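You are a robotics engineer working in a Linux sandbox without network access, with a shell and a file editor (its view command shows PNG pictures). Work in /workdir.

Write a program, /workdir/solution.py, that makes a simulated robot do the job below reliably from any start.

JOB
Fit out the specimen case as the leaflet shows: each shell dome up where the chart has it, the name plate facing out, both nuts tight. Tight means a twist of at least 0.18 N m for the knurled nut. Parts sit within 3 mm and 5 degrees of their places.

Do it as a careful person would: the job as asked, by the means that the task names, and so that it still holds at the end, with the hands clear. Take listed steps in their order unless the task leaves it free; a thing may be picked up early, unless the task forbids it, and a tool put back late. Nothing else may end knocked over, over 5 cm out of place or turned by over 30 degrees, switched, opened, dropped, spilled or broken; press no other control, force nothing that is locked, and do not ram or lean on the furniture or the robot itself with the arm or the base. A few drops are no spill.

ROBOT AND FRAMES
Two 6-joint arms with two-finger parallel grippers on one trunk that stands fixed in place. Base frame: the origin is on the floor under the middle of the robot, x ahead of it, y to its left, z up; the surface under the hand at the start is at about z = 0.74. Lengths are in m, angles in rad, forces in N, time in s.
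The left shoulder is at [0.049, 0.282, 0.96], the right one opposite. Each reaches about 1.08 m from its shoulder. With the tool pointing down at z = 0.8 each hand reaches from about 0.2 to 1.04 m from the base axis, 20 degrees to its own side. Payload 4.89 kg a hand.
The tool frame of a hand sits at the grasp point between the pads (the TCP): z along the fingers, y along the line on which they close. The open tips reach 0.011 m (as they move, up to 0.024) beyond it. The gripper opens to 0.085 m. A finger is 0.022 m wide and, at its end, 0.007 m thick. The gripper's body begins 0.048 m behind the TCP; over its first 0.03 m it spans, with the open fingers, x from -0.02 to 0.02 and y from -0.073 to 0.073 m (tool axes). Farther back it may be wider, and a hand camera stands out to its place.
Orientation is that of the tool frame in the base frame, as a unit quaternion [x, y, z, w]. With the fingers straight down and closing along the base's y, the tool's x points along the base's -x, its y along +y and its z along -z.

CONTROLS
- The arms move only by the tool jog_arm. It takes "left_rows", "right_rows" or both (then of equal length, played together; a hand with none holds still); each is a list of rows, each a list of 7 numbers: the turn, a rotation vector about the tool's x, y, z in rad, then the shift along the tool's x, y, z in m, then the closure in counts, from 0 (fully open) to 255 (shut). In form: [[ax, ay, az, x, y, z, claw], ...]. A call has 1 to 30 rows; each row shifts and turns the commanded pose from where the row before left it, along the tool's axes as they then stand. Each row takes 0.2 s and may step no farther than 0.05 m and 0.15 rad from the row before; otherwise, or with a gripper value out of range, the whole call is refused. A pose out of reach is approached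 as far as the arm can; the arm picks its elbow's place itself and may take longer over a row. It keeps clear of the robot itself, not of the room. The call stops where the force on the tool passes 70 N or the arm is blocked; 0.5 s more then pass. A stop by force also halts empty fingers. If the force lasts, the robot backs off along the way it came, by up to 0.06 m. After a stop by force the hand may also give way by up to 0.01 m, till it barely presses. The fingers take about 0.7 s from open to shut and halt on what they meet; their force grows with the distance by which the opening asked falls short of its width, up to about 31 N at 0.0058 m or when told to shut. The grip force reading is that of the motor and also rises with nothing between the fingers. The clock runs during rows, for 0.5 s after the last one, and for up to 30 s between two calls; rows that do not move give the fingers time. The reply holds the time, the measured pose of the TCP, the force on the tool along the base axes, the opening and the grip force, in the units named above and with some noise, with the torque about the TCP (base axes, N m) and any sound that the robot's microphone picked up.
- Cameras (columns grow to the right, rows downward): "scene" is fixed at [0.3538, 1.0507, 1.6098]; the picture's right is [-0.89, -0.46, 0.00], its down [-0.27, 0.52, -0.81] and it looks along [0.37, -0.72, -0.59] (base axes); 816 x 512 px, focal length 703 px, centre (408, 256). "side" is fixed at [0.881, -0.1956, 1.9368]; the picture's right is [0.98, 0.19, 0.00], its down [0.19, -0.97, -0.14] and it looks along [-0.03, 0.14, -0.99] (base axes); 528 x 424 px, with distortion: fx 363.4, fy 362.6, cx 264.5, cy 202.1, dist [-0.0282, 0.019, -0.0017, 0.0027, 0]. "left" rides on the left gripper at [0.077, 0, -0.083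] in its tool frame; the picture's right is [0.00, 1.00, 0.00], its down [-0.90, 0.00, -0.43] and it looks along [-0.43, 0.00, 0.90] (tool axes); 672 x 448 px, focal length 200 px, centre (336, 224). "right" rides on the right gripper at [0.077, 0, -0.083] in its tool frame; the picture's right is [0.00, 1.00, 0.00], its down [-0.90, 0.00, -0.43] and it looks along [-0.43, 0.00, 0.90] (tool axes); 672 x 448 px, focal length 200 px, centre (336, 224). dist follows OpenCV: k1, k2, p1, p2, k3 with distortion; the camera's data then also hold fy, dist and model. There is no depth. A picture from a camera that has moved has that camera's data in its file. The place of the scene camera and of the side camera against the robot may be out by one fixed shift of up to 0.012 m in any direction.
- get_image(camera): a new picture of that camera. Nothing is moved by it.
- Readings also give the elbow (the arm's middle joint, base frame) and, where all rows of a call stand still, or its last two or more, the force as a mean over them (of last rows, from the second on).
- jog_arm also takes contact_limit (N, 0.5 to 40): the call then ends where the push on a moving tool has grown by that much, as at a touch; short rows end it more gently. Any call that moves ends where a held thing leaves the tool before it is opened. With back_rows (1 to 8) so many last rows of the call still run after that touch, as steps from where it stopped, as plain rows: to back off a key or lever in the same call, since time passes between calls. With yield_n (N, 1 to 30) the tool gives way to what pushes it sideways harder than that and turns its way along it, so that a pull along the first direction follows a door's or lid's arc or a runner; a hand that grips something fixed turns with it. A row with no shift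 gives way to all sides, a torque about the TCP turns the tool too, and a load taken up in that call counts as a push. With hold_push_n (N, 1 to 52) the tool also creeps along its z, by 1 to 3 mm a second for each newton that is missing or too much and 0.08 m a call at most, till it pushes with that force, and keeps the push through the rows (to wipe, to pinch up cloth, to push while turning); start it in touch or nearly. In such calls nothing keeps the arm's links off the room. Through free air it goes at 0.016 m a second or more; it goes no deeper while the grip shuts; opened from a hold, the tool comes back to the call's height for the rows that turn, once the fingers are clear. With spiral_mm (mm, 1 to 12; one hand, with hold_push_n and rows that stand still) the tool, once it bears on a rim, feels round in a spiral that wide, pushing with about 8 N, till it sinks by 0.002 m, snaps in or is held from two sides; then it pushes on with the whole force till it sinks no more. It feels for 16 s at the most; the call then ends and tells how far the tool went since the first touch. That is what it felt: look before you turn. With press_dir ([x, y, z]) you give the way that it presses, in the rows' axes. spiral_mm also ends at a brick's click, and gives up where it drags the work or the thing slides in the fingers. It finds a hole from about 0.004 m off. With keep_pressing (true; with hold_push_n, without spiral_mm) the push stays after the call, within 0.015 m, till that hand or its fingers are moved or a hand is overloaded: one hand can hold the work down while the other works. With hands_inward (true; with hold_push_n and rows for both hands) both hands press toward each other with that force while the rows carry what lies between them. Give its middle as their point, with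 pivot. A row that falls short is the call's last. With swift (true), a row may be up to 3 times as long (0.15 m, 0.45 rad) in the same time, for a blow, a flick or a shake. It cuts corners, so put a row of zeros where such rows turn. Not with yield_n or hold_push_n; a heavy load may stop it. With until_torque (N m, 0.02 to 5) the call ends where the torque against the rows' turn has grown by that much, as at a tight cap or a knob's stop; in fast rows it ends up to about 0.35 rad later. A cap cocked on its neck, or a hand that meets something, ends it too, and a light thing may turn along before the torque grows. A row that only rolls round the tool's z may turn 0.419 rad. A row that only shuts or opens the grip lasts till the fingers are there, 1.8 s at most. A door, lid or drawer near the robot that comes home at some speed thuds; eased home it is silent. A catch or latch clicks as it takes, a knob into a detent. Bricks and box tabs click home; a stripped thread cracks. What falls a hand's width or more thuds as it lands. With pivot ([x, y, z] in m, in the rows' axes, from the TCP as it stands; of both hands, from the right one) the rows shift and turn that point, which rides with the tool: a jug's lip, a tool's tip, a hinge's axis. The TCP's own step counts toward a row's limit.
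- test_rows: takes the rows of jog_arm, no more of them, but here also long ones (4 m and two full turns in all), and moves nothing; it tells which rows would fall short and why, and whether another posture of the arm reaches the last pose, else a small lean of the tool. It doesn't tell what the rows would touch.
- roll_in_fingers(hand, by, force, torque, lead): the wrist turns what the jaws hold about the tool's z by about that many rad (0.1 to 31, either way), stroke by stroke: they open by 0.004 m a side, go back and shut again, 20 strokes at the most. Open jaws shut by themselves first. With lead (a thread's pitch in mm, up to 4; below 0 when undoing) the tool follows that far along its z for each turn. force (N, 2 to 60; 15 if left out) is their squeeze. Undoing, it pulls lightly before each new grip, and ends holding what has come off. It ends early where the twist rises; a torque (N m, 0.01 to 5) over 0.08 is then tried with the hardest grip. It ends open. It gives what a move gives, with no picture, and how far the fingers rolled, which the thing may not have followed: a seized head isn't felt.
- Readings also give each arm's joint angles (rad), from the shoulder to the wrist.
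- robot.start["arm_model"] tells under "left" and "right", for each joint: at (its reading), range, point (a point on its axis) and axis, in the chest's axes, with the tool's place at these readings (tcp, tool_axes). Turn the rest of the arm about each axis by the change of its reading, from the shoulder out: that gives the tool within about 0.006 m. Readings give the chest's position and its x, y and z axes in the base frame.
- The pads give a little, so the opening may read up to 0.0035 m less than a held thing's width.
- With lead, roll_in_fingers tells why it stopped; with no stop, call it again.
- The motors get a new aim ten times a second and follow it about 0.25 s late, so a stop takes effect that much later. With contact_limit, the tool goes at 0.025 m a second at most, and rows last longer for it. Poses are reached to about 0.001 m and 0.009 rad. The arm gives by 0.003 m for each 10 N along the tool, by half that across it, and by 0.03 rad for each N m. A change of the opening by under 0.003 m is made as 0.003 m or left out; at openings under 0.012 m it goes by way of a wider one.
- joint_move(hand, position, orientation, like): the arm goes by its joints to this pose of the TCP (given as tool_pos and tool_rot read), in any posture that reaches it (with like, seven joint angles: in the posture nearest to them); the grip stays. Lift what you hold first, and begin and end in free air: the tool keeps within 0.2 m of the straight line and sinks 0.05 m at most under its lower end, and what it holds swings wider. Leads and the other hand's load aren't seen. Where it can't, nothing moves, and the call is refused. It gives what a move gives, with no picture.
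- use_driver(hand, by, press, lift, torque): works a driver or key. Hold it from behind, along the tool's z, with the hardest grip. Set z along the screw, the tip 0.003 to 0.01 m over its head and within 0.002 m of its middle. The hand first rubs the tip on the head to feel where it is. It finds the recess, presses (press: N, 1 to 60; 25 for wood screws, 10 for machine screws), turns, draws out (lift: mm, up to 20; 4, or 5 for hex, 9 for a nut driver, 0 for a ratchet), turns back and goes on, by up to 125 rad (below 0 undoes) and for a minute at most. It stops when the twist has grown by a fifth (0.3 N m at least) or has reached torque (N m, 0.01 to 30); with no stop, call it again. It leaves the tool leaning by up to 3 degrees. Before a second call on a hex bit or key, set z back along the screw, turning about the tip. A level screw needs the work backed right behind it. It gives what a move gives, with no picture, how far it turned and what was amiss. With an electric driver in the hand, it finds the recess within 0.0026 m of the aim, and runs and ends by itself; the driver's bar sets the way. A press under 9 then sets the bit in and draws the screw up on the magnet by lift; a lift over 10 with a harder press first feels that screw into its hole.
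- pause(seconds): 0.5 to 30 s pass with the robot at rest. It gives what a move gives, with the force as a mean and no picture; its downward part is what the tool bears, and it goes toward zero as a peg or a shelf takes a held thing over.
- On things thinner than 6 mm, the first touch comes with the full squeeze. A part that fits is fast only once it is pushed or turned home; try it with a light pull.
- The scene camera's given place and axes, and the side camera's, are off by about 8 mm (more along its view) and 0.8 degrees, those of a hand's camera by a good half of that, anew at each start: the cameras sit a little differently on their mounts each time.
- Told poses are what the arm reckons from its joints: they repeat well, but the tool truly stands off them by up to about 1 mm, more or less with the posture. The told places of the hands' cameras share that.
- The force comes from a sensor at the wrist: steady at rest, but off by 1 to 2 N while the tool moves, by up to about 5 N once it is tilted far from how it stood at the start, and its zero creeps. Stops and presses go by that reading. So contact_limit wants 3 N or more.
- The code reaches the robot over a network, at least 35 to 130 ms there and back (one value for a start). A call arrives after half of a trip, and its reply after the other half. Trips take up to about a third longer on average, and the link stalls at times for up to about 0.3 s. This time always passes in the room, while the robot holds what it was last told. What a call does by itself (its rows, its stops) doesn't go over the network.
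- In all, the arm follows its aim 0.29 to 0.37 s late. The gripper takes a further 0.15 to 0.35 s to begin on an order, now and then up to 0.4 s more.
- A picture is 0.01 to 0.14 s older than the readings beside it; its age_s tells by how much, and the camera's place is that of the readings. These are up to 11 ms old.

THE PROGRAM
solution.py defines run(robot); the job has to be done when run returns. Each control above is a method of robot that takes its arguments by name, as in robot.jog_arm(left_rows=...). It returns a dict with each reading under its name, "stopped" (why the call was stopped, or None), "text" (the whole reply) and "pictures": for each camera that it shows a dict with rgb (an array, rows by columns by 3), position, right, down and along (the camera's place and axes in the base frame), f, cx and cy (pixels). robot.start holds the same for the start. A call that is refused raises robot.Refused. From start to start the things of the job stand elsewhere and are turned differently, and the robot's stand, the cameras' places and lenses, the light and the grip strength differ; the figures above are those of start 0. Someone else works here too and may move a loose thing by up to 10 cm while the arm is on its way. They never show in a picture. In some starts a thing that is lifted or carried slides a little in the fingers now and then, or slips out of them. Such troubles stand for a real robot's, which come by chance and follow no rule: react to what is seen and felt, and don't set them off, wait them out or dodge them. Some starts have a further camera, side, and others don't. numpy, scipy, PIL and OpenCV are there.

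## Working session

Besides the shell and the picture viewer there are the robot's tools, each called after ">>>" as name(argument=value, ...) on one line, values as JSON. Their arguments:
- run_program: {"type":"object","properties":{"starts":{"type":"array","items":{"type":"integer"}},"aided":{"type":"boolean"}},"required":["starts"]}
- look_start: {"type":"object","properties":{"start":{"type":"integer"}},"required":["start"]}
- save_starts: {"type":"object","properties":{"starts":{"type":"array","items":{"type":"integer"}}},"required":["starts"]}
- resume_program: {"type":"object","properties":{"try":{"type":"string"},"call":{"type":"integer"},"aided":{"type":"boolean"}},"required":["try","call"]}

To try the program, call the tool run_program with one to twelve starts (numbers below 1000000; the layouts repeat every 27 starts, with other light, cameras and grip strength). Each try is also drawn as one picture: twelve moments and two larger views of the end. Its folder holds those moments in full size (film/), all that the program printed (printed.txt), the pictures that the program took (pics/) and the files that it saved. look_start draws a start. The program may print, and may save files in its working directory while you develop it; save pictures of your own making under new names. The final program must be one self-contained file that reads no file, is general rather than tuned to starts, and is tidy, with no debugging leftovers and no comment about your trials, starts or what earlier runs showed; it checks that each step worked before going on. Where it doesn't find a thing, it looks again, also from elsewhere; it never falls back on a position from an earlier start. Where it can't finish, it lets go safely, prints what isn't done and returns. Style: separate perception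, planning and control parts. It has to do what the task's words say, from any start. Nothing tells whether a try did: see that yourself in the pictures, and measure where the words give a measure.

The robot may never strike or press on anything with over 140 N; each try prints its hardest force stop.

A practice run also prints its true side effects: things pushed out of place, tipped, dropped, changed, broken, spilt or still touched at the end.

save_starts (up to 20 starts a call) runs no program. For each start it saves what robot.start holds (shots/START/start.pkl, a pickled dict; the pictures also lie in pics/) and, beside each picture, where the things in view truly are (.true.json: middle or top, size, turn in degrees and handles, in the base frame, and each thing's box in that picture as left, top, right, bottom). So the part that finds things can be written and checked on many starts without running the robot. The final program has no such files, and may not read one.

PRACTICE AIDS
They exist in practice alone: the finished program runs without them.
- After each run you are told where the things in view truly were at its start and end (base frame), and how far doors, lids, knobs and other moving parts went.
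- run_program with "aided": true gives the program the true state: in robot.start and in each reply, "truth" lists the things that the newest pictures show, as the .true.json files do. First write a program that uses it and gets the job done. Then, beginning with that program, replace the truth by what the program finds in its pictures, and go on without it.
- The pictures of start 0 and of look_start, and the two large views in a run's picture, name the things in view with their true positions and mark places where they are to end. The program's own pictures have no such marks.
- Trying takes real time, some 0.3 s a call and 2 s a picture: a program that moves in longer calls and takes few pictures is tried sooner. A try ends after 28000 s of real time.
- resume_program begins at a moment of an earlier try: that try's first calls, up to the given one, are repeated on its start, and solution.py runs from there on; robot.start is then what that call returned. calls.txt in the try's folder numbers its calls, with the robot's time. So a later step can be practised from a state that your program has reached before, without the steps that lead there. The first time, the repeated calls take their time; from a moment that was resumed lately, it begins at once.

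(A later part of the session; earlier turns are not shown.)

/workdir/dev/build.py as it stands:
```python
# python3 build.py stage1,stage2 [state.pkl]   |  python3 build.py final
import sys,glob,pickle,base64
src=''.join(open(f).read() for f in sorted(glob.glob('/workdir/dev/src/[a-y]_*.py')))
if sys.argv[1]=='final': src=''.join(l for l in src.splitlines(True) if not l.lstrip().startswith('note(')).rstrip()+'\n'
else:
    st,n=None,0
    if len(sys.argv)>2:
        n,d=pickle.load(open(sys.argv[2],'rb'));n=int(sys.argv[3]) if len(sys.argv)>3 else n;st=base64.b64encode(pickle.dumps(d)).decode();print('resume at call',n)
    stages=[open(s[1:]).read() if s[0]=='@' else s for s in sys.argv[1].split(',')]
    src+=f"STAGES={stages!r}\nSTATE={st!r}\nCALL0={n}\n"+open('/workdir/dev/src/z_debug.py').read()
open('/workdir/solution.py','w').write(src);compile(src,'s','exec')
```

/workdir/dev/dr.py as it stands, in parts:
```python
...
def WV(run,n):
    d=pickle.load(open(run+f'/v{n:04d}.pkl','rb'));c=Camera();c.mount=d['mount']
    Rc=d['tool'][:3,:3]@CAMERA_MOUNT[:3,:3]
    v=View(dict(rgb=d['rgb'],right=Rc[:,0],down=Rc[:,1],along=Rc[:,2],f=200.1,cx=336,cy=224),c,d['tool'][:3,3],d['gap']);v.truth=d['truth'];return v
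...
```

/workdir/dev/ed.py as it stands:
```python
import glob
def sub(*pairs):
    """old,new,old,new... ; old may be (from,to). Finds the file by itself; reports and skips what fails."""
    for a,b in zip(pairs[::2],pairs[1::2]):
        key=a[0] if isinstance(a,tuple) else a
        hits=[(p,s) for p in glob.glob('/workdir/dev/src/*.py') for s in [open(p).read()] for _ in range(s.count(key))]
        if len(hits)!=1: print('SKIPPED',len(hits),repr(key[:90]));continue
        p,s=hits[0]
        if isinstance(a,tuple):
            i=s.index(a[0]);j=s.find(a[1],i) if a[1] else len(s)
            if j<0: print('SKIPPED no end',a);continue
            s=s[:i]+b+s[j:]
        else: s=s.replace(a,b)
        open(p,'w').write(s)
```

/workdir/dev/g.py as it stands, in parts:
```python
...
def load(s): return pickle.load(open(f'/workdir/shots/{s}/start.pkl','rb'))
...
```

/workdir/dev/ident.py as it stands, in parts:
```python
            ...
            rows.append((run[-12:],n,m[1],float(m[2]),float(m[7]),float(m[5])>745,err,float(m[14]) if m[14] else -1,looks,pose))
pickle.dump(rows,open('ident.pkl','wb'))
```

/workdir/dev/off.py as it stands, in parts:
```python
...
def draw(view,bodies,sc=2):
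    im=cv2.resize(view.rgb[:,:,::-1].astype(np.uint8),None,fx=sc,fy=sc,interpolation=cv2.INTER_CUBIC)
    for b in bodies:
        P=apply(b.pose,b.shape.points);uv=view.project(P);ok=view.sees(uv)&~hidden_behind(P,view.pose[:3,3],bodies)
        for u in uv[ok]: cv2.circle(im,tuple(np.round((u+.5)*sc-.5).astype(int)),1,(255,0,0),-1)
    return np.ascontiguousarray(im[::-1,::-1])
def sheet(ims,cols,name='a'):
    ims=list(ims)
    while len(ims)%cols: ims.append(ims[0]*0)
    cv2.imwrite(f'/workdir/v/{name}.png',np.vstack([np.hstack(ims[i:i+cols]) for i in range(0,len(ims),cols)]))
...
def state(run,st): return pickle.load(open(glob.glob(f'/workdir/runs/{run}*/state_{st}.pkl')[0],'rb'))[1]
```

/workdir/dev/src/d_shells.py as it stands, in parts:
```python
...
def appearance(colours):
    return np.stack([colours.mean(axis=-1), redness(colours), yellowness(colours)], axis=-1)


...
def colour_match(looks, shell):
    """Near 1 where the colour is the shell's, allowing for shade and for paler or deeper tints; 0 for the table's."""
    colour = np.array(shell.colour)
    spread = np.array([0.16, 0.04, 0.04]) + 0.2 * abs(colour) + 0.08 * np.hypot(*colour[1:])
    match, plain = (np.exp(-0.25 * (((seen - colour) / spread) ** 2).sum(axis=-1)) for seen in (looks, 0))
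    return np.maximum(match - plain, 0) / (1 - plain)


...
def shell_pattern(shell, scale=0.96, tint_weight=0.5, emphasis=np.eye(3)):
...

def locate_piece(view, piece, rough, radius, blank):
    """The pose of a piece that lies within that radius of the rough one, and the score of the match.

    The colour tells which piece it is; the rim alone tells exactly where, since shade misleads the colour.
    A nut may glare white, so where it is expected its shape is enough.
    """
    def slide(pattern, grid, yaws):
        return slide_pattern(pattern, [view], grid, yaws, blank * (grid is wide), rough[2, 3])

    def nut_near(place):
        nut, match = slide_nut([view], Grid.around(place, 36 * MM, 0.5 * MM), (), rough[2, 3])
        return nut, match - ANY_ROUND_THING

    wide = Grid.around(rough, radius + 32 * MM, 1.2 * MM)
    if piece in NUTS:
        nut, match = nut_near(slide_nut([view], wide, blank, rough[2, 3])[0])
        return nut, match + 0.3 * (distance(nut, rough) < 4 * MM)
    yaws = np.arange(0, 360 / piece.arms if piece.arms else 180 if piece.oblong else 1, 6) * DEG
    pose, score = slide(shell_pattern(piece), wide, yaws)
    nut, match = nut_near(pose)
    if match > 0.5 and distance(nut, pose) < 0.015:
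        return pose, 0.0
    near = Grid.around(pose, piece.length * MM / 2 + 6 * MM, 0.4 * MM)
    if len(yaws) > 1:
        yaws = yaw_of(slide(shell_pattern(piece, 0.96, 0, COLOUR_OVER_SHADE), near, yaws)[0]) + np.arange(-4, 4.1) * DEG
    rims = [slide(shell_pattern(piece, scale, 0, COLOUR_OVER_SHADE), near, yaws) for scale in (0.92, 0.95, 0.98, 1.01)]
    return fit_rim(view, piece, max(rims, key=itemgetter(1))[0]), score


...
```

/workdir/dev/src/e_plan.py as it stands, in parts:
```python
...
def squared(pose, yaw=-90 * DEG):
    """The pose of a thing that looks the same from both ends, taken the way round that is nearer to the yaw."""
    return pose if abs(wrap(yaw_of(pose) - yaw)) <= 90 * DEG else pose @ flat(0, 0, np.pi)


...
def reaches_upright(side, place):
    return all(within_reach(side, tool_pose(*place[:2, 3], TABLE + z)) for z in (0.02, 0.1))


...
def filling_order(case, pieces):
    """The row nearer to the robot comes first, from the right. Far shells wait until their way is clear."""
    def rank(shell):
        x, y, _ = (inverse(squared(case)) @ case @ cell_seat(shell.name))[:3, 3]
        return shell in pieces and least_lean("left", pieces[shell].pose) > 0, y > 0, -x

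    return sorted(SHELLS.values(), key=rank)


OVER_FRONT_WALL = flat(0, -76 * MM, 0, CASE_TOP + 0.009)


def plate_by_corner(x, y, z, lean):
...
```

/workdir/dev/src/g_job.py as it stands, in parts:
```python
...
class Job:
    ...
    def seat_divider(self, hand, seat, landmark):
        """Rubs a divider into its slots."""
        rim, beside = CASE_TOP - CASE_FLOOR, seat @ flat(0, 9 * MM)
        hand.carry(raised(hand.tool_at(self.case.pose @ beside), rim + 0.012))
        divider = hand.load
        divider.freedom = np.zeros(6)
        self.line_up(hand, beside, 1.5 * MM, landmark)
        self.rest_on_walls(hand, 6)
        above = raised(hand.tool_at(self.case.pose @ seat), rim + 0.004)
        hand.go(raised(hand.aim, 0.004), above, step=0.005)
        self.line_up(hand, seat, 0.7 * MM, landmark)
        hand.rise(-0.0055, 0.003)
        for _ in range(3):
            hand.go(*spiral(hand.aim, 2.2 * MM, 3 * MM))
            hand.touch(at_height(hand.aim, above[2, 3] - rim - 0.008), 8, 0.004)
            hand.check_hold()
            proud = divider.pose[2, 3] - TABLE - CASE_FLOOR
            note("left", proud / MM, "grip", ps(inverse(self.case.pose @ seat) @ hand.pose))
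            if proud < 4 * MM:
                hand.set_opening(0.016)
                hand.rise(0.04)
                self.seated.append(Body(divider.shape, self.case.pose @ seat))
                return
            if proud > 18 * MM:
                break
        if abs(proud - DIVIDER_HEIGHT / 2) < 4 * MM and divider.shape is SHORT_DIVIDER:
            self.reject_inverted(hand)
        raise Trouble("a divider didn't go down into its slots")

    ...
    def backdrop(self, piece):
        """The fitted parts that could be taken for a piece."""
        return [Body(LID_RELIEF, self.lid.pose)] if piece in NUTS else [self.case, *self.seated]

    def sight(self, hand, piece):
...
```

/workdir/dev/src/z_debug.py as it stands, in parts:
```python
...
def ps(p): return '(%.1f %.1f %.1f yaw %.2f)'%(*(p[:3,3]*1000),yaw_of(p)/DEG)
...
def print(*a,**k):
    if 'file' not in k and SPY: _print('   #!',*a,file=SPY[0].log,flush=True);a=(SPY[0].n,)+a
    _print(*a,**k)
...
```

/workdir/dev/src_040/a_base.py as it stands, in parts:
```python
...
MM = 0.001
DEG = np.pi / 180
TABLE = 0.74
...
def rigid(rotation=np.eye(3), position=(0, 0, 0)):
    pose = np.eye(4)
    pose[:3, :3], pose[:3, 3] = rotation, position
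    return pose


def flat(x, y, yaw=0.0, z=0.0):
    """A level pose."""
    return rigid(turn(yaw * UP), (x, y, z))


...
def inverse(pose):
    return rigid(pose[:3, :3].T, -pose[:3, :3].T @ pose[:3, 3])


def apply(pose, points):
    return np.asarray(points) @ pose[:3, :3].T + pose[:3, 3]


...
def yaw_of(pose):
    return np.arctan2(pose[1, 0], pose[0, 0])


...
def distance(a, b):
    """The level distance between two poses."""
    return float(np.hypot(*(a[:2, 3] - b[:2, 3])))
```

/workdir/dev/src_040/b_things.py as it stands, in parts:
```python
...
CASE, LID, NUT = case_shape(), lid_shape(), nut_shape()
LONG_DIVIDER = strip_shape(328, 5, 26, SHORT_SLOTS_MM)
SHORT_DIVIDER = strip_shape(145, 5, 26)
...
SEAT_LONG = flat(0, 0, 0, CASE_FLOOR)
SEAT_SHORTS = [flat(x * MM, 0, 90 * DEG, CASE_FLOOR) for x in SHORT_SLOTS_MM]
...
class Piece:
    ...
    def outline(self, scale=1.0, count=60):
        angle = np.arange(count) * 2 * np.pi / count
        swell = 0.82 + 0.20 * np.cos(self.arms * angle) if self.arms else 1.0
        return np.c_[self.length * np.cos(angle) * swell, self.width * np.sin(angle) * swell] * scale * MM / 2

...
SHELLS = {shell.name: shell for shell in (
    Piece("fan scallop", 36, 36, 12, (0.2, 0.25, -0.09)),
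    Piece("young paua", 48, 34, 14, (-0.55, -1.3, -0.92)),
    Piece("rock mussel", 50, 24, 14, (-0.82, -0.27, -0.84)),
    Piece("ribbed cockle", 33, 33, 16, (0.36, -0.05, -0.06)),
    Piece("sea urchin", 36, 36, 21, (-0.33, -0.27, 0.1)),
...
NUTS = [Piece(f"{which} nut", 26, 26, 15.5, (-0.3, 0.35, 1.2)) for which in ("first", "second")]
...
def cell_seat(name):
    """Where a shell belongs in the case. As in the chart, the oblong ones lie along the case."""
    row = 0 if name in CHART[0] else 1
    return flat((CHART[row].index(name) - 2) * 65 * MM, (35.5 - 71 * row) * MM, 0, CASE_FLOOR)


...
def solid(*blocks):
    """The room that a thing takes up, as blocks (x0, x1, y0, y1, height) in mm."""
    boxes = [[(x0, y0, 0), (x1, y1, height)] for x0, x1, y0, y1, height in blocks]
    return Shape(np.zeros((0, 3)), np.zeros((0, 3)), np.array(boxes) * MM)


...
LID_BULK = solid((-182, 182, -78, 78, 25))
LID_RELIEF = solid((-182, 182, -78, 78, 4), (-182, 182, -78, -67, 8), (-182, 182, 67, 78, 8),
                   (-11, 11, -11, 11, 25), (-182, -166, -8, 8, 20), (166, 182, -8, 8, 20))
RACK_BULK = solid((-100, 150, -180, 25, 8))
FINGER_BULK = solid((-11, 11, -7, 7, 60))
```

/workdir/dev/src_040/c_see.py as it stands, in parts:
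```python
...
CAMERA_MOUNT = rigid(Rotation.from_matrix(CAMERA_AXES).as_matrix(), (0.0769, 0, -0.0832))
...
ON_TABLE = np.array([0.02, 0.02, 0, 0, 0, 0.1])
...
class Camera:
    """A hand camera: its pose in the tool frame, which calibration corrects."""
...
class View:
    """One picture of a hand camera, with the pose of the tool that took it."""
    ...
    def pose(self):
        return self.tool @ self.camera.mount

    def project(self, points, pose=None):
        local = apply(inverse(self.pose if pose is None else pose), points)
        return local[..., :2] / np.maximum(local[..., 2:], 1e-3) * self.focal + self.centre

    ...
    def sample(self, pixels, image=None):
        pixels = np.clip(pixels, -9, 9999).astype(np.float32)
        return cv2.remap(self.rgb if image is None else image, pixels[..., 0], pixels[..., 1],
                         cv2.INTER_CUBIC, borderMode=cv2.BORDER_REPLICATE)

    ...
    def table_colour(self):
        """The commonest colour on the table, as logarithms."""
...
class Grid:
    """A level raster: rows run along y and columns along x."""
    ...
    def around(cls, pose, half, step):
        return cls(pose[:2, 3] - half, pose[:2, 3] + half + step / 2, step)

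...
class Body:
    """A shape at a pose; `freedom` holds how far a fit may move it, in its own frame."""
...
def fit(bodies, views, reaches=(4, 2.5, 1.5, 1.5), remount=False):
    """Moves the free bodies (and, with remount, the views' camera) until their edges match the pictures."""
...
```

View /workdir/v/a.png

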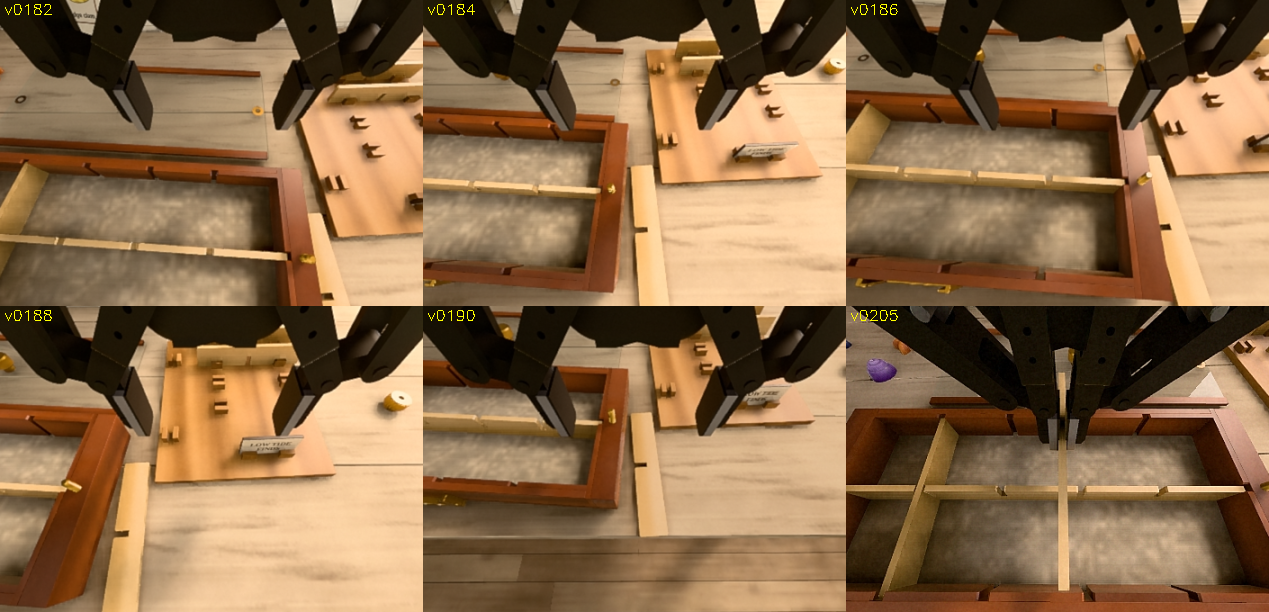

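```bash
cd /workdir/runs; n=$(grep -n "refit case True (719.0 6.4" 039_start253/log.txt | cut -d: -f1); sed -n "$((n-24)),$((n+3))p" 039_start253/log.txt | cut -c1-170 | sed -e 's/ M \[[^]]*\]//' -e 's/jog_arm//'; grep -H "refit \(case\|lid\) " 03[2-9]*/log.txt | awk '$NF>12 && $(NF-3)>0.7' | cut -c1-150 | head -30
```

```text
603 get_image left
   # sight rock mussel 0.02 (860.2 389.8 740.0 yaw 97.19) 1.26 in case (-316.1 158.8 0.0 yaw -175.51) TRUE (-316.3 158.6 0.0 yaw -175.69) tilt 0
604  left 3 {} t 1184.2 [0.9376, 0.3897, 0.8219] [0.0, 1.0, -0.003, 0.001] F [0.2, -0.1, 1.0] gap 0.0845 0.1 None | left joints allow a turn a
605 get_image left
606  left 5 {} t 1186.2 [0.9175, 0.4999, 0.8216] [0.0, 1.0, -0.003, 0.001] F [0.3, -0.2, 1.3] gap 0.0845 0.1 None | left joints allow a turn ab
607 get_image left
608  left 6 {} t 1188.4 [0.8374, 0.3901, 0.822] [0.0, 1.0, -0.002, 0.001] F [0.0, -0.3, 0.9] gap 0.0845 0.1 None | left joints allow a turn a
609 get_image left
610  left 6 {} t 1190.5 [0.917, 0.2788, 0.8226] [0.0, 1.0, -0.002, 0.0] F [0.4, -0.1, 0.9] gap 0.0845 0.0 None | left joints allow a turn about
611 get_image left
   # INSPECTED rock mussel 611 (860.2 389.8 740.0 yaw 97.19)
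   # attitude rock mussel (860.4 389.6 740.0 yaw 96.00) tilt 0.00 TRUE (-316.3 158.6 0.0 yaw -175.69) tilt 0
612  left 5 {} t 1192.9 [0.9377, 0.3898, 0.8219] [0.0, 1.0, -0.003, 0.001] F [0.2, -0.5, 0.8] gap 0.0845 0.1 None | left joints allow a turn ab
613 get_image left
   # sight rock mussel 0.02 (860.2 389.8 740.0 yaw 97.29) 1.23 in case (-316.1 158.8 0.0 yaw -175.41) TRUE (-316.3 158.6 0.0 yaw -175.69) tilt 0
614  left 13 {} t 1197.0 [0.8602, 0.3894, 0.7923] [0.661, 0.75, -0.003, 0.001] F [0.6, -0.2, 0.7] gap 0.0355 0.0 None | left joints allow a tu
615  left 14 {'contact_limit': 3} t 1200.6 [0.8605, 0.3894, 0.7627] [0.661, 0.75, -0.002, 0.001] F [-0.2, -0.2, 1.8] gap 0.0352 0.1 stopped in 
   # down width 24.00 opening 36.00 room 6.00 high 0.18 yaw -82.71
616  left 1 {} t 1201.6 [0.8604, 0.3895, 0.764] [0.661, 0.75, -0.002, 0.001] F [0.4, -0.4, 0.8] gap 0.0355 0.1 None | left joints allow a turn 
617  left 1 {} t 1203.0 [0.8604, 0.3895, 0.764] [0.661, 0.75, -0.002, 0.001] F [0.5, -0.2, 0.7] gap 0.0232 25.0 None | left joints allow a tu
   # gap 23.20
618  left 26 {} t 1209.2 [0.7515, 0.0681, 0.8108] [0.69, 0.724, -0.002, 0.001] F [0.8, -0.2, 0.9] gap 0.0232 24.5 None | left joints allow a 
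619 get_image left
   # refit case False (716.1 67.0 739.8 yaw -87.51) 0.76 161 moved 0.49
   # refit case True (719.0 6.4 740.3 yaw -87.41) 0.72 166 moved 60.23
620  left 1 {} t 1210.8 [0.7517, 0.0679, 0.8068] [0.693, 0.721, -0.002, 0.001] F [0.4, -0.1, 1.0] gap 0.0232 24.5 None | left joints allow a tu
621  left 16 {'contact_limit': 3} t 1214.8 [0.752, 0.0678, 0.7721] [0.693, 0.721, -0.002, 0.001] F [0.4, 0.4, 1.8] gap 0.0232 25.1 stopped in
   # put 4.29 23.20
032_start116/log.txt:   # refit lid 0.33 (715.4 94.6 778.0 yaw -87.82) 0.91 211 moved 195.68
039_start253/log.txt:   # refit case True (719.0 6.4 740.3 yaw -87.41) 0.72 166 moved 60.23
```

```bash
cd /workdir/dev; cat > pv.py <<'E'
from dr import *
def PV(run,name,mount,gap=0.085):
    d=json.load(open(f'/workdir/runs/{run}/pics/{name}.json'));rgb=cv2.imread(f'/workdir/runs/{run}/pics/{name}.png')[:,:,::-1]
    c=Camera();c.mount=mount.copy()
    Rc=np.array([d[k] for k in('right','down','along')]).T
    tool=rigid(Rotation.from_matrix(Rc).as_matrix(),d['position'])@inverse(CAMERA_MOUNT)
    return View(dict(d,rgb=rgb),c,tool[:3,3],gap)
def mounts(run,st):
    s=state(run,st);return {k:s[k][3] for k in('left','right')}
E
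cat > t2.py <<'E'
from pv import *
M=mounts('042_start265','short_divider_1');st=state('042_start265','short_divider_1')
lid=st['lid'][2];print(ps(lid))
v=PV('041_start265','276_left',M['left'])
case=Body(CASE,flat(0.706,-0.059,94*DEG+np.pi*(abs(yaw_of(st['case'][2])-94*DEG)>1),TABLE),ON_TABLE);fit([case],[v],(6,4,2.5,1.5,1.5));print(ps(case.pose),case.support)
seated=[Body(LONG_DIVIDER,case.pose@SEAT_LONG)]+[Body(SHORT_DIVIDER,case.pose@s) for s in SEAT_SHORTS]
for n,name,rough in [('289_left','spotted cowrie',(0.801,0.076)),('474_left','spotted cowrie',(0.805,0.085)),('481_left','spotted cowrie',(0.795,0.08)),('291_left','spotted cowrie',(0.89,0.0)),('309_right','sea urchin',(0.73,0.15)),('309_right','sea urchin',(0.71,0.18)),('311_right','sea urchin',(0.71,0.18)),('320_right','sea urchin',(0.71,0.18)),('335_right','sea urchin',(0.749,-0.189)),('365_left','young paua',(0.706,0.182))]:
    v=PV('041_start265',n,M[n.split('_')[1]]);sh=SHELLS[name]
    for radius in (0.02,0.11):
        for z in (TABLE+0.008*(n[:3]=='335'),TABLE+0.65*sh.height*MM)[:1+(name[1]=='p')]:
            t=time.time();pose,score=locate_piece(v,sh,flat(*rough,0,z),radius,[case,*seated]);print(n,name,radius,ps(pose),'%.2f'%score,'t %.1f'%(time.time()-t))
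E
python3 t2.py
```

```text
(898.9 -7.3 740.0 yaw -94.53)
(705.1 -57.8 740.0 yaw -86.66) 0.289544235924933
289_left spotted cowrie 0.02 (794.7 77.2 740.0 yaw 110.24) 0.37 t 0.5
289_left spotted cowrie 0.02 (795.7 80.3 752.3 yaw 109.84) 0.38 t 0.5
289_left spotted cowrie 0.11 (904.9 -14.1 740.0 yaw 142.52) 0.78 t 0.9
289_left spotted cowrie 0.11 (897.3 -7.7 752.3 yaw 142.12) 0.66 t 0.9
474_left spotted cowrie 0.02 (793.4 81.7 740.0 yaw 102.89) 0.44 t 0.5
474_left spotted cowrie 0.02 (795.4 79.8 752.3 yaw 108.88) 0.49 t 0.5
474_left spotted cowrie 0.11 (903.0 -13.8 740.0 yaw 132.00) 0.00 t 0.5
474_left spotted cowrie 0.11 (891.6 -6.9 752.3 yaw 159.56) 0.86 t 1.0
481_left spotted cowrie 0.02 (795.8 82.6 740.0 yaw 121.23) 0.41 t 0.5
481_left spotted cowrie 0.02 (795.4 80.1 752.3 yaw 111.76) 0.40 t 0.5
481_left spotted cowrie 0.11 (904.2 -13.7 740.0 yaw 139.35) 0.68 t 0.9
481_left spotted cowrie 0.11 (896.4 -7.2 752.3 yaw 139.65) 0.59 t 0.9
291_left spotted cowrie 0.02 (899.2 -7.6 740.0 yaw 162.00) 0.00 t 0.1
291_left spotted cowrie 0.02 (894.4 -2.8 752.3 yaw 132.00) 0.00 t 0.1
291_left spotted cowrie 0.11 (899.2 -7.6 740.0 yaw 162.00) 0.00 t 0.6
291_left spotted cowrie 0.11 (894.4 -2.8 752.3 yaw 132.00) 0.00 t 0.5
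309_right sea urchin 0.02 (701.0 183.6 740.0 yaw 0.00) 0.80 t 0.1
309_right sea urchin 0.11 (701.0 183.6 740.0 yaw 0.00) 0.80 t 0.2
309_right sea urchin 0.02 (711.7 178.4 740.0 yaw -0.00) 0.80 t 0.1
309_right sea urchin 0.11 (711.7 178.4 740.0 yaw -0.00) 0.80 t 0.2
311_right sea urchin 0.02 (739.7 150.0 740.0 yaw 0.00) 0.89 t 0.1
311_right sea urchin 0.11 (739.7 150.0 740.0 yaw 0.00) 0.89 t 0.2
320_right sea urchin 0.02 (708.5 180.8 740.0 yaw 0.00) 0.87 t 0.1
320_right sea urchin 0.11 (708.5 180.8 740.0 yaw 0.00) 0.87 t 0.2
335_right sea urchin 0.02 (738.6 -180.7 748.0 yaw 0.00) 0.88 t 0.1
335_right sea urchin 0.11 (738.6 -180.7 748.0 yaw 0.00) 0.88 t 0.2
365_left young paua 0.02 (741.8 146.1 740.0 yaw 133.83) 0.35 t 0.6
365_left young paua 0.11 (741.8 146.1 740.0 yaw 133.83) 0.42 t 1.0
```

```bash
cd /workdir/dev; cat > ident2.py <<'E'
from dr import *
rows=pickle.load(open('ident.pkl','rb'))
S=list(SHELLS.values());C=np.array([s.colour for s in S])
for w in (0.3,0.4):
  print('w',w)
  for name,sh in SHELLS.items():
    R=[r for r in rows if r[2]==name and r[4]>0.42 and r[6]<5];k=S.index(sh)
    D=np.array([np.linalg.norm((r[8]-C)*(w,1,1),axis=1) for r in R]);ex=D-D.min(1,keepdims=True)
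    o=np.delete(ex,k,1);j=np.unravel_index(o.argmin(),o.shape)[1]
    print(name.ljust(15),'own d max %.2f'%D[:,k].max(),'excess own max %.2f'%ex[:,k].max(),'| as others: share with excess<0.15: %.3f'%(o.min(1)<0.15).mean(),np.delete(S,k)[j].name, 'med %.2f'%np.median(o.min(1)))
E
python3 ident2.py
```

```text
w 0.3
fan scallop     own d max 0.20 excess own max 0.00 | as others: share with excess<0.15: 0.000 ribbed cockle med 0.29
young paua      own d max 0.70 excess own max 0.16 | as others: share with excess<0.15: 0.069 rock mussel med 0.77
rock mussel     own d max 0.38 excess own max 0.00 | as others: share with excess<0.15: 0.011 violet snail med 0.48
ribbed cockle   own d max 0.10 excess own max 0.00 | as others: share with excess<0.15: 0.000 fan scallop med 0.27
sea urchin      own d max 0.17 excess own max 0.00 | as others: share with excess<0.15: 0.096 ribbed cockle med 0.21
spotted cowrie  own d max 0.38 excess own max 0.15 | as others: share with excess<0.15: 0.078 fan scallop med 0.27
turban snail    own d max 0.23 excess own max 0.00 | as others: share with excess<0.15: 0.036 spotted cowrie med 0.23
violet snail    own d max 0.28 excess own max 0.00 | as others: share with excess<0.15: 0.126 fan scallop med 0.22
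cushion star    own d max 0.36 excess own max 0.00 | as others: share with excess<0.15: 0.006 spotted cowrie med 0.42
wedge clam      own d max 0.47 excess own max 0.11 | as others: share with excess<0.15: 0.366 cushion star med 0.22
w 0.4
fan scallop     own d max 0.23 excess own max 0.00 | as others: share with excess<0.15: 0.000 ribbed cockle med 0.29
young paua      own d max 0.70 excess own max 0.14 | as others: share with excess<0.15: 0.062 rock mussel med 0.78
rock mussel     own d max 0.38 excess own max 0.00 | as others: share with excess<0.15: 0.011 violet snail med 0.48
ribbed cockle   own d max 0.13 excess own max 0.00 | as others: share with excess<0.15: 0.000 fan scallop med 0.27
sea urchin      own d max 0.19 excess own max 0.00 | as others: share with excess<0.15: 0.117 ribbed cockle med 0.22
spotted cowrie  own d max 0.41 excess own max 0.13 | as others: share with excess<0.15: 0.078 ribbed cockle med 0.27
turban snail    own d max 0.23 excess own max 0.00 | as others: share with excess<0.15: 0.042 spotted cowrie med 0.25
violet snail    own d max 0.30 excess own max 0.00 | as others: share with excess<0.15: 0.156 fan scallop med 0.22
cushion star    own d max 0.38 excess own max 0.00 | as others: share with excess<0.15: 0.006 spotted cowrie med 0.42
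wedge clam      own d max 0.50 excess own max 0.14 | as others: share with excess<0.15: 0.352 cushion star med 0.24
```

```bash
cd /workdir/dev; cat > e2.py <<'E'
from ed import *
sub('def locate_piece(view, piece, rough, radius, blank):','''def colour_at(view, shell, pose):
    """How the middle of a shell at that pose looks against the table."""
    core = np.vstack([shell.outline(share, 40) for share in np.linspace(0.15, 0.75, 5)])
    pixels = view.project(apply(pose, np.insert(core, 2, 0.6 * shell.height * MM, axis=1)))
    return appearance(np.log(np.maximum(view.sample(pixels[None])[0], 0).mean(axis=0) + 8) - view.table_colour())


def clearly_other(looks, shell):
    """Whether a colour is much nearer to that of another shell."""
    gaps = {other: np.linalg.norm((looks - other.colour) * (0.3, 1, 1)) for other in SHELLS.values()}
    return gaps[shell] > min(gaps.values()) + 0.2


def locate_piece(view, piece, rough, radius, blank):''',
('    pose, score = slide(shell_pattern(piece), wide, yaws)','    near = Grid.around(pose, piece.length'),'''    for _ in range(3):
        pose, score = slide(shell_pattern(piece), wide, yaws)
        (nut, match), looks = nut_near(pose), colour_at(view, piece, pose)
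        if not (clearly_other(looks, piece) or match > 0.5 and distance(nut, pose) < 0.015):
            break
        blank = [*blank, Body(NUTS[0].bulk, pose)]
    else:
        return pose, 0.0
    score += 0.25 * max(colour_match(looks, piece) - 0.3, 0)
''',
('    """The row nearer to the robot comes first, from the right.','    return sorted(SHELLS.values(), key=rank)'),'''    """The row nearer to the robot comes first, from the right.

    Shells that must change hands wait until there is room for that, and far ones until their way is clear.
    """
    def rank(shell):
        place = case @ cell_seat(shell.name)
        x, y, _ = apply(inverse(squared(case)), place[:3, 3])
        far = shell in pieces and not reaches_upright("left", pieces[shell].pose)
        return far, not reaches_upright("left", place), y > 0, -x

''')
E
python3 e2.py; python3 t2.py
```

```text
(898.9 -7.3 740.0 yaw -94.53)
(705.1 -57.8 740.0 yaw -86.66) 0.289544235924933
289_left spotted cowrie 0.02 (794.7 77.2 740.0 yaw 110.24) 0.48 t 0.5
289_left spotted cowrie 0.02 (795.7 80.3 752.3 yaw 109.84) 0.52 t 0.5
289_left spotted cowrie 0.11 (828.3 160.0 740.0 yaw 76.92) 0.64 t 1.5
289_left spotted cowrie 0.11 (824.6 153.5 752.3 yaw 81.76) 0.62 t 1.5
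474_left spotted cowrie 0.02 (793.4 81.7 740.0 yaw 102.89) 0.55 t 0.5
474_left spotted cowrie 0.02 (795.4 79.8 752.3 yaw 108.88) 0.55 t 0.5
474_left spotted cowrie 0.11 (793.4 81.7 740.0 yaw 102.89) 0.55 t 1.5
474_left spotted cowrie 0.11 (795.4 79.8 752.3 yaw 108.88) 0.55 t 1.6
481_left spotted cowrie 0.02 (795.8 82.6 740.0 yaw 121.23) 0.41 t 0.5
481_left spotted cowrie 0.02 (795.4 80.1 752.3 yaw 111.76) 0.41 t 0.5
481_left spotted cowrie 0.11 (828.6 159.6 740.0 yaw 79.86) 0.61 t 1.5
481_left spotted cowrie 0.11 (896.4 -7.2 752.3 yaw 139.65) 0.59 t 0.9
291_left spotted cowrie 0.02 (869.2 33.2 740.0 yaw 108.00) 0.00 t 0.4
291_left spotted cowrie 0.02 (860.8 42.8 752.3 yaw 168.00) 0.00 t 0.4
291_left spotted cowrie 0.11 (942.8 -115.8 740.0 yaw 93.24) 0.53 t 1.5
291_left spotted cowrie 0.11 (797.6 78.3 752.3 yaw 107.41) 0.45 t 1.5
309_right sea urchin 0.02 (740.5 149.2 740.0 yaw 0.00) 0.85 t 0.1
309_right sea urchin 0.11 (740.5 149.2 740.0 yaw 0.00) 0.85 t 0.3
309_right sea urchin 0.02 (740.5 149.2 740.0 yaw 0.00) 0.84 t 0.1
309_right sea urchin 0.11 (740.5 149.2 740.0 yaw 0.00) 0.84 t 0.3
311_right sea urchin 0.02 (739.7 150.0 740.0 yaw 0.00) 0.97 t 0.1
311_right sea urchin 0.11 (739.7 150.0 740.0 yaw 0.00) 0.97 t 0.2
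320_right sea urchin 0.02 (739.0 149.9 740.0 yaw -0.00) 0.94 t 0.1
320_right sea urchin 0.11 (739.0 149.9 740.0 yaw -0.00) 0.94 t 0.3
335_right sea urchin 0.02 (737.8 -179.8 748.0 yaw 0.00) 0.00 t 0.1
335_right sea urchin 0.11 (753.4 -281.8 748.0 yaw 0.00) 0.00 t 0.4
365_left young paua 0.02 (709.2 149.2 740.0 yaw 12.00) 0.00 t 0.4
365_left young paua 0.11 (807.6 48.4 740.0 yaw 60.00) 0.00 t 1.5
```

```bash
cd /workdir/dev; cat > t3.py <<'E'
from pv import *
M=mounts('042_start265','short_divider_1');st=state('042_start265','short_divider_1')
v=PV('041_start265','276_left',M['left'])
case=Body(CASE,flat(0.706,-0.059,-85.7*DEG,TABLE),ON_TABLE);fit([case],[v],(6,4,2.5,1.5,1.5));print(ps(case.pose),case.support)
seated=[Body(LONG_DIVIDER,case.pose@SEAT_LONG)]+[Body(SHORT_DIVIDER,case.pose@s) for s in SEAT_SHORTS]
sheet([draw(v,[case],1),draw(PV('041_start265','481_left',M['left']),[case],1)],2)
sh=SHELLS['spotted cowrie']
for n,rough in [('289_left',(0.801,0.076)),('474_left',(0.805,0.085)),('481_left',(0.795,0.08))]:
    v=PV('041_start265',n,M['left'])
    for radius in (0.02,0.11):
        pose,score=locate_piece(v,sh,flat(*rough,0,TABLE),radius,[case,*seated]);l=colour_at(v,sh,pose);print(n,radius,ps(pose),'%.2f'%score,np.round(l,2),'%.2f'%colour_match(l,sh))
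E
python3 t3.py
```

```text
(705.0 -57.7 740.0 yaw -86.66) 0.2868632707774799
289_left 0.02 (794.7 77.2 740.0 yaw 110.24) 0.48 [-0.71  0.26  0.5 ] 0.82
289_left 0.11 (828.3 160.0 740.0 yaw 76.92) 0.64 [-0.52  0.18  0.26] 0.77
474_left 0.02 (793.4 81.7 740.0 yaw 102.89) 0.55 [-0.84  0.29  0.59] 0.51
474_left 0.11 (793.4 81.7 740.0 yaw 102.89) 0.55 [-0.84  0.29  0.59] 0.51
481_left 0.02 (795.8 82.6 740.0 yaw 121.23) 0.41 [-0.45  0.14  0.17] 0.49
481_left 0.11 (828.6 159.6 740.0 yaw 79.86) 0.61 [-0.52  0.19  0.28] 0.82
```

View /workdir/v/a.png

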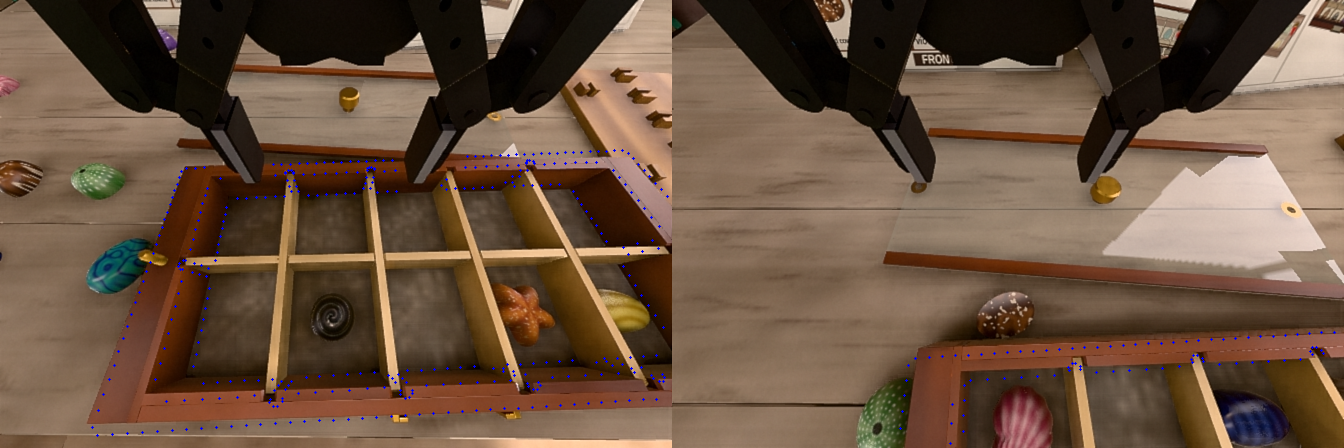

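```bash
cd /workdir/dev; cat > e3.py <<'E'
from ed import *
sub(('LID_RELIEF = solid(','RACK_BULK = '),'''ON_THE_GLASS = ((-182, 182, -78, -67, 8), (-182, 182, 67, 78, 8), (-11, 11, -11, 11, 25),
                (-182, -166, -8, 8, 20), (166, 182, -8, 8, 20))
LID_FITTINGS, LID_RELIEF = solid(*ON_THE_GLASS), solid((-182, 182, -78, 78, 4), *ON_THE_GLASS)
''',
'''        return [Body(LID_RELIEF, self.lid.pose)] if piece in NUTS else [self.case, *self.seated]
''','''        if piece in NUTS:
            return [Body(LID_RELIEF, self.lid.pose)]
        return [self.case, *self.seated, Body(LID_FITTINGS, self.lid.pose)]
''',
'    score += 0.25 * max(colour_match(looks, piece) - 0.3, 0)\n','    score += 0.25 * max(colour_match(looks, piece) - 0.3, 0) + 0.08 * (distance(pose, rough) < 8 * MM)\n')
E
python3 e3.py; grep -n "def locate_piece" -A42 src/d_shells.py; cat > t4.py <<'E'
from dr import *
rows=pickle.load(open('ident.pkl','rb'))
import random;random.seed(1)
R=[r for r in rows if r[4]>0.42 and r[6]<5 and (r[7]>20 or r[4]<0.6 or random.random()<0.08 or r[2]=='wedge clam' and r[8][1]>0.12)]
print(len(R));bad=0
for r in R:
    run=glob.glob('/workdir/runs/*'+r[0])[0];v=WV(run,r[1])
    pose,score=locate_piece(v,SHELLS[r[2]],r[9],0.02,[])
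    if score<r[4]-0.1 or distance(pose,r[9])>2*MM: print(r[0],r[1],r[2],r[4],'%.2f'%score,'d %.1f'%(distance(pose,r[9])/MM),'tilt',r[7],r[5])
E
time python3 t4.py
```

```text
109:def locate_piece(view, piece, rough, radius, blank):
110-    """The pose of a piece that lies within that radius of the rough one, and the score of the match.
111-
112-    The colour tells which piece it is; the rim alone tells exactly where, since shade misleads the colour.
113-    A nut may glare white, so where it is expected its shape is enough.
114-    """
115-    def slide(pattern, grid, yaws):
116-        return slide_pattern(pattern, [view], grid, yaws, blank * (grid is wide), rough[2, 3])
117-
118-    def nut_near(place):
119-        nut, match = slide_nut([view], Grid.around(place, 36 * MM, 0.5 * MM), (), rough[2, 3])
120-        return nut, match - ANY_ROUND_THING
121-
122-    wide = Grid.around(rough, radius + 32 * MM, 1.2 * MM)
123-    if piece in NUTS:
124-        nut, match = nut_near(slide_nut([view], wide, blank, rough[2, 3])[0])
125-        return nut, match + 0.3 * (distance(nut, rough) < 4 * MM)
126-    yaws = np.arange(0, 360 / piece.arms if piece.arms else 180 if piece.oblong else 1, 6) * DEG
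127-    for _ in range(3):
128-        pose, score = slide(shell_pattern(piece), wide, yaws)
129-        (nut, match), looks = nut_near(pose), colour_at(view, piece, pose)
130-        if not (clearly_other(looks, piece) or match > 0.5 and distance(nut, pose) < 0.015):
131-            break
132-        blank = [*blank, Body(NUTS[0].bulk, pose)]
133-    else:
134-        return pose, 0.0
135-    score += 0.25 * max(colour_match(looks, piece) - 0.3, 0) + 0.08 * (distance(pose, rough) < 8 * MM)
136-    near = Grid.around(pose, piece.length * MM / 2 + 6 * MM, 0.4 * MM)
137-    if len(yaws) > 1:
138-        yaws = yaw_of(slide(shell_pattern(piece, 0.96, 0, COLOUR_OVER_SHADE), near, yaws)[0]) + np.arange(-4, 4.1) * DEG
139-    rims = [slide(shell_pattern(piece, scale, 0, COLOUR_OVER_SHADE), near, yaws) for scale in (0.92, 0.95, 0.98, 1.01)]
140-    return fit_rim(view, piece, max(rims, key=itemgetter(1))[0]), score
141-
142-
143-def brassiness(colours):
144-    """Positive where the colour is a deeper yellow than that of the rack."""
145-    return yellowness(colours) - 0.45
146-
147-
148-ANY_ROUND_THING = 0.45
149-NUT_PATTERNS = [Pattern(NUT_HEIGHT, [top_edges(NUT, np.eye(4), NUT_HEIGHT)], tint,
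150-                        [ring((0, 0, 0), radius * MM, 40)[0][:, :2] for radius in (6, 8, 10, 12)],
151-                        [ring((0, 0, 0), radius * MM, 60)[0][:, :2] for radius in (22, 26)])
297
036_start213 242 spotted cowrie 0.58 0.69 d 29.2 tilt 0.0 True
036_start220 409 wedge clam 0.85 0.34 d 66.1 tilt -1 False
036_start220 422 wedge clam 0.72 0.00 d 37.6 tilt -1 False
036_start220 441 wedge clam 0.95 0.00 d 24.7 tilt -1 False
036_start220 443 wedge clam 0.75 0.00 d 32.8 tilt -1 False
036_start220 445 wedge clam 0.79 0.00 d 29.5 tilt -1 False
036_start220 455 wedge clam 0.78 0.00 d 33.0 tilt -1 False
036_start220 469 wedge clam 0.75 0.00 d 42.1 tilt -1 True
036_start220 471 wedge clam 0.75 0.47 d 48.0 tilt -1 True
036_start220 483 wedge clam 0.81 0.00 d 31.6 tilt -1 True
036_start220 485 wedge clam 0.77 0.00 d 32.0 tilt -1 True
036_start220 498 wedge clam 0.74 0.00 d 45.4 tilt -1 True
036_start220 500 wedge clam 0.77 0.00 d 16.5 tilt -1 True
036_start220 512 wedge clam 0.8 0.00 d 31.6 tilt -1 True
036_start220 514 wedge clam 0.79 0.00 d 34.2 tilt -1 True
036_start220 528 wedge clam 0.81 0.00 d 31.6 tilt -1 True
036_start220 530 wedge clam 0.8 0.00 d 29.4 tilt -1 True
036_start220 544 wedge clam 0.74 0.00 d 45.1 tilt -1 True
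036_start220 546 wedge clam 0.75 0.00 d 47.6 tilt -1 True
036_start220 558 wedge clam 0.82 0.00 d 34.9 tilt -1 True
036_start220 560 wedge clam 0.78 0.00 d 33.8 tilt -1 True
036_start220 573 wedge clam 0.75 0.00 d 44.8 tilt -1 True
036_start220 575 wedge clam 0.75 0.00 d 45.8 tilt -1 True
036_start220 587 wedge clam 0.79 0.00 d 20.7 tilt -1 True
036_start220 589 wedge clam 0.78 0.00 d 34.9 tilt -1 True
036_start220 602 wedge clam 0.74 0.00 d 42.1 tilt -1 True
036_start220 604 wedge clam 0.75 0.00 d 42.5 tilt -1 True
036_start220 616 wedge clam 0.83 0.00 d 33.3 tilt -1 True
036_start220 631 wedge clam 0.8 0.00 d 54.8 tilt -1 True
036_start220 645 wedge clam 0.82 0.00 d 30.9 tilt -1 True
036_start220 647 wedge clam 0.77 0.00 d 24.8 tilt -1 True
036_start220 658 wedge clam 0.75 0.00 d 42.7 tilt -1 True
036_start220 660 wedge clam 0.75 0.00 d 43.8 tilt -1 True
036_start220 672 wedge clam 0.8 0.00 d 30.5 tilt -1 True
036_start220 674 wedge clam 0.77 0.00 d 26.8 tilt -1 True
036_start220 686 wedge clam 0.76 0.00 d 43.4 tilt -1 True
036_start220 688 wedge clam 0.78 0.00 d 49.4 tilt -1 True
036_start220 699 wedge clam 0.8 0.00 d 33.1 tilt -1 True
036_start220 701 wedge clam 0.78 0.00 d 19.9 tilt -1 True
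036_start220 739 wedge clam 0.78 0.00 d 40.3 tilt -1 True
036_start220 741 wedge clam 0.76 0.00 d 41.4 tilt -1 True
036_start220 753 wedge clam 0.82 0.00 d 16.8 tilt -1 True
036_start220 765 wedge clam 0.8 0.00 d 49.3 tilt -1 True
036_start220 778 wedge clam 0.84 0.00 d 25.9 tilt -1 True
036_start220 780 wedge clam 0.78 0.00 d 47.0 tilt -1 True
036_start220 782 wedge clam 0.77 0.00 d 48.4 tilt -1 True
036_start220 784 wedge clam 0.8 0.00 d 27.2 tilt -1 True
036_start220 914 wedge clam 0.85 0.97 d 4.5 tilt -1 True
036_start220 938 wedge clam 0.86 0.97 d 3.2 tilt -1 True
036_start220 1010 wedge clam 0.85 0.94 d 2.5 tilt -1 True
036_start220 1049 wedge clam 0.89 0.97 d 2.5 tilt -1 True
036_start220 1130 wedge clam 0.85 0.94 d 3.4 tilt -1 True
036_start220 1177 wedge clam 0.83 0.91 d 2.6 tilt -1 True
038_start236 267 spotted cowrie 0.57 0.64 d 28.8 tilt 0.0 True
038_start243 289 spotted cowrie 0.54 0.64 d 33.9 tilt 0.0 True
038_start243 300 spotted cowrie 0.57 0.68 d 29.0 tilt 0.0 True
038_start268 259 spotted cowrie 0.53 0.66 d 26.4 tilt 0.0 True
039_start253 658 spotted cowrie 0.57 0.59 d 25.8 tilt 0.0 True
039_start256 255 spotted cowrie 0.45 0.65 d 27.9 tilt 0.0 True
real	1m42.147s
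user	1m39.922s
sys	0m0.293s
```

```bash
cd /workdir/dev; python3 build.py final; python3 lint.py; cp -r src src_043; python3 build.py :; cat check.py
```

```text
UNDEFINED set()
2465 lines
# python3 check.py 027  -> errors of the parts against their seats, from the logged truth
from off import *
for run in sorted(glob.glob(f'/workdir/runs/{sys.argv[1]}*')):
    for which in sys.argv[2:] or ['final']:
        try: T=json.load(open(run+f'/{which}.json'))
        except Exception: print(run[-9:],'none');continue
        if not T: continue
        P=lambda t: flat(*t['centre'][:2],t['yaw']*DEG,t['foot_top_z'][0])
        c=[t for t in T if t['name']=='specimen case'][0];C=P(c)@flat(0,3*MM)
        sh=[np.array(t['centre'][:2]) for t in T if t['name']=='short divider']
        sh=[p for p in sh if np.hypot(*(p-C[:2,3]))<.11]
        if len(sh)==4:
            u=C[:2,0];sh.sort(key=lambda p:p@u);d=(sh[3]-sh[0])*3+(sh[2]-sh[1]);C=flat(*(np.mean(sh,0)+C[:2,3])/2,np.arctan2(d[1],d[0])*.5+.5*(yaw_of(C) if abs(yaw_of(C))<3 else 0),TABLE)
        out=[]
        for t in T:
            o=inverse(C)@P(t)
            if t['name'] in SHELLS:
                o=inverse(cell_seat(t['name']))@o;e=np.hypot(*o[:2,3])/MM;y=wrap(yaw_of(o),np.pi)/DEG
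                out.append('%s %.1f'%(t['name'].split()[1][:4]+('T' if 'turban' in t['name'] else ''),e)+('/%d'%round(y) if SHELLS[t['name']].oblong else '')+('!' if e>3 or SHELLS[t['name']].oblong and abs(y)>5 else '')+(' tilt%s'%t['tilt'] if t['tilt'] else ''))
            elif t['name']!='specimen case':
                seats={'long divider':[SEAT_LONG],'short divider':SEAT_SHORTS,'name plate':[SEAT_PLATE]}[t['name']]
                e=min(np.linalg.norm((inverse(s)@o)[:3,3]) for s in seats)/MM
                if e>2 or t['tilt']: out.append('%s %.1f tilt %s!'%(t['name'],e,t['tilt']))
        print(run.split('_')[-1][5:],' '.join(out))
```

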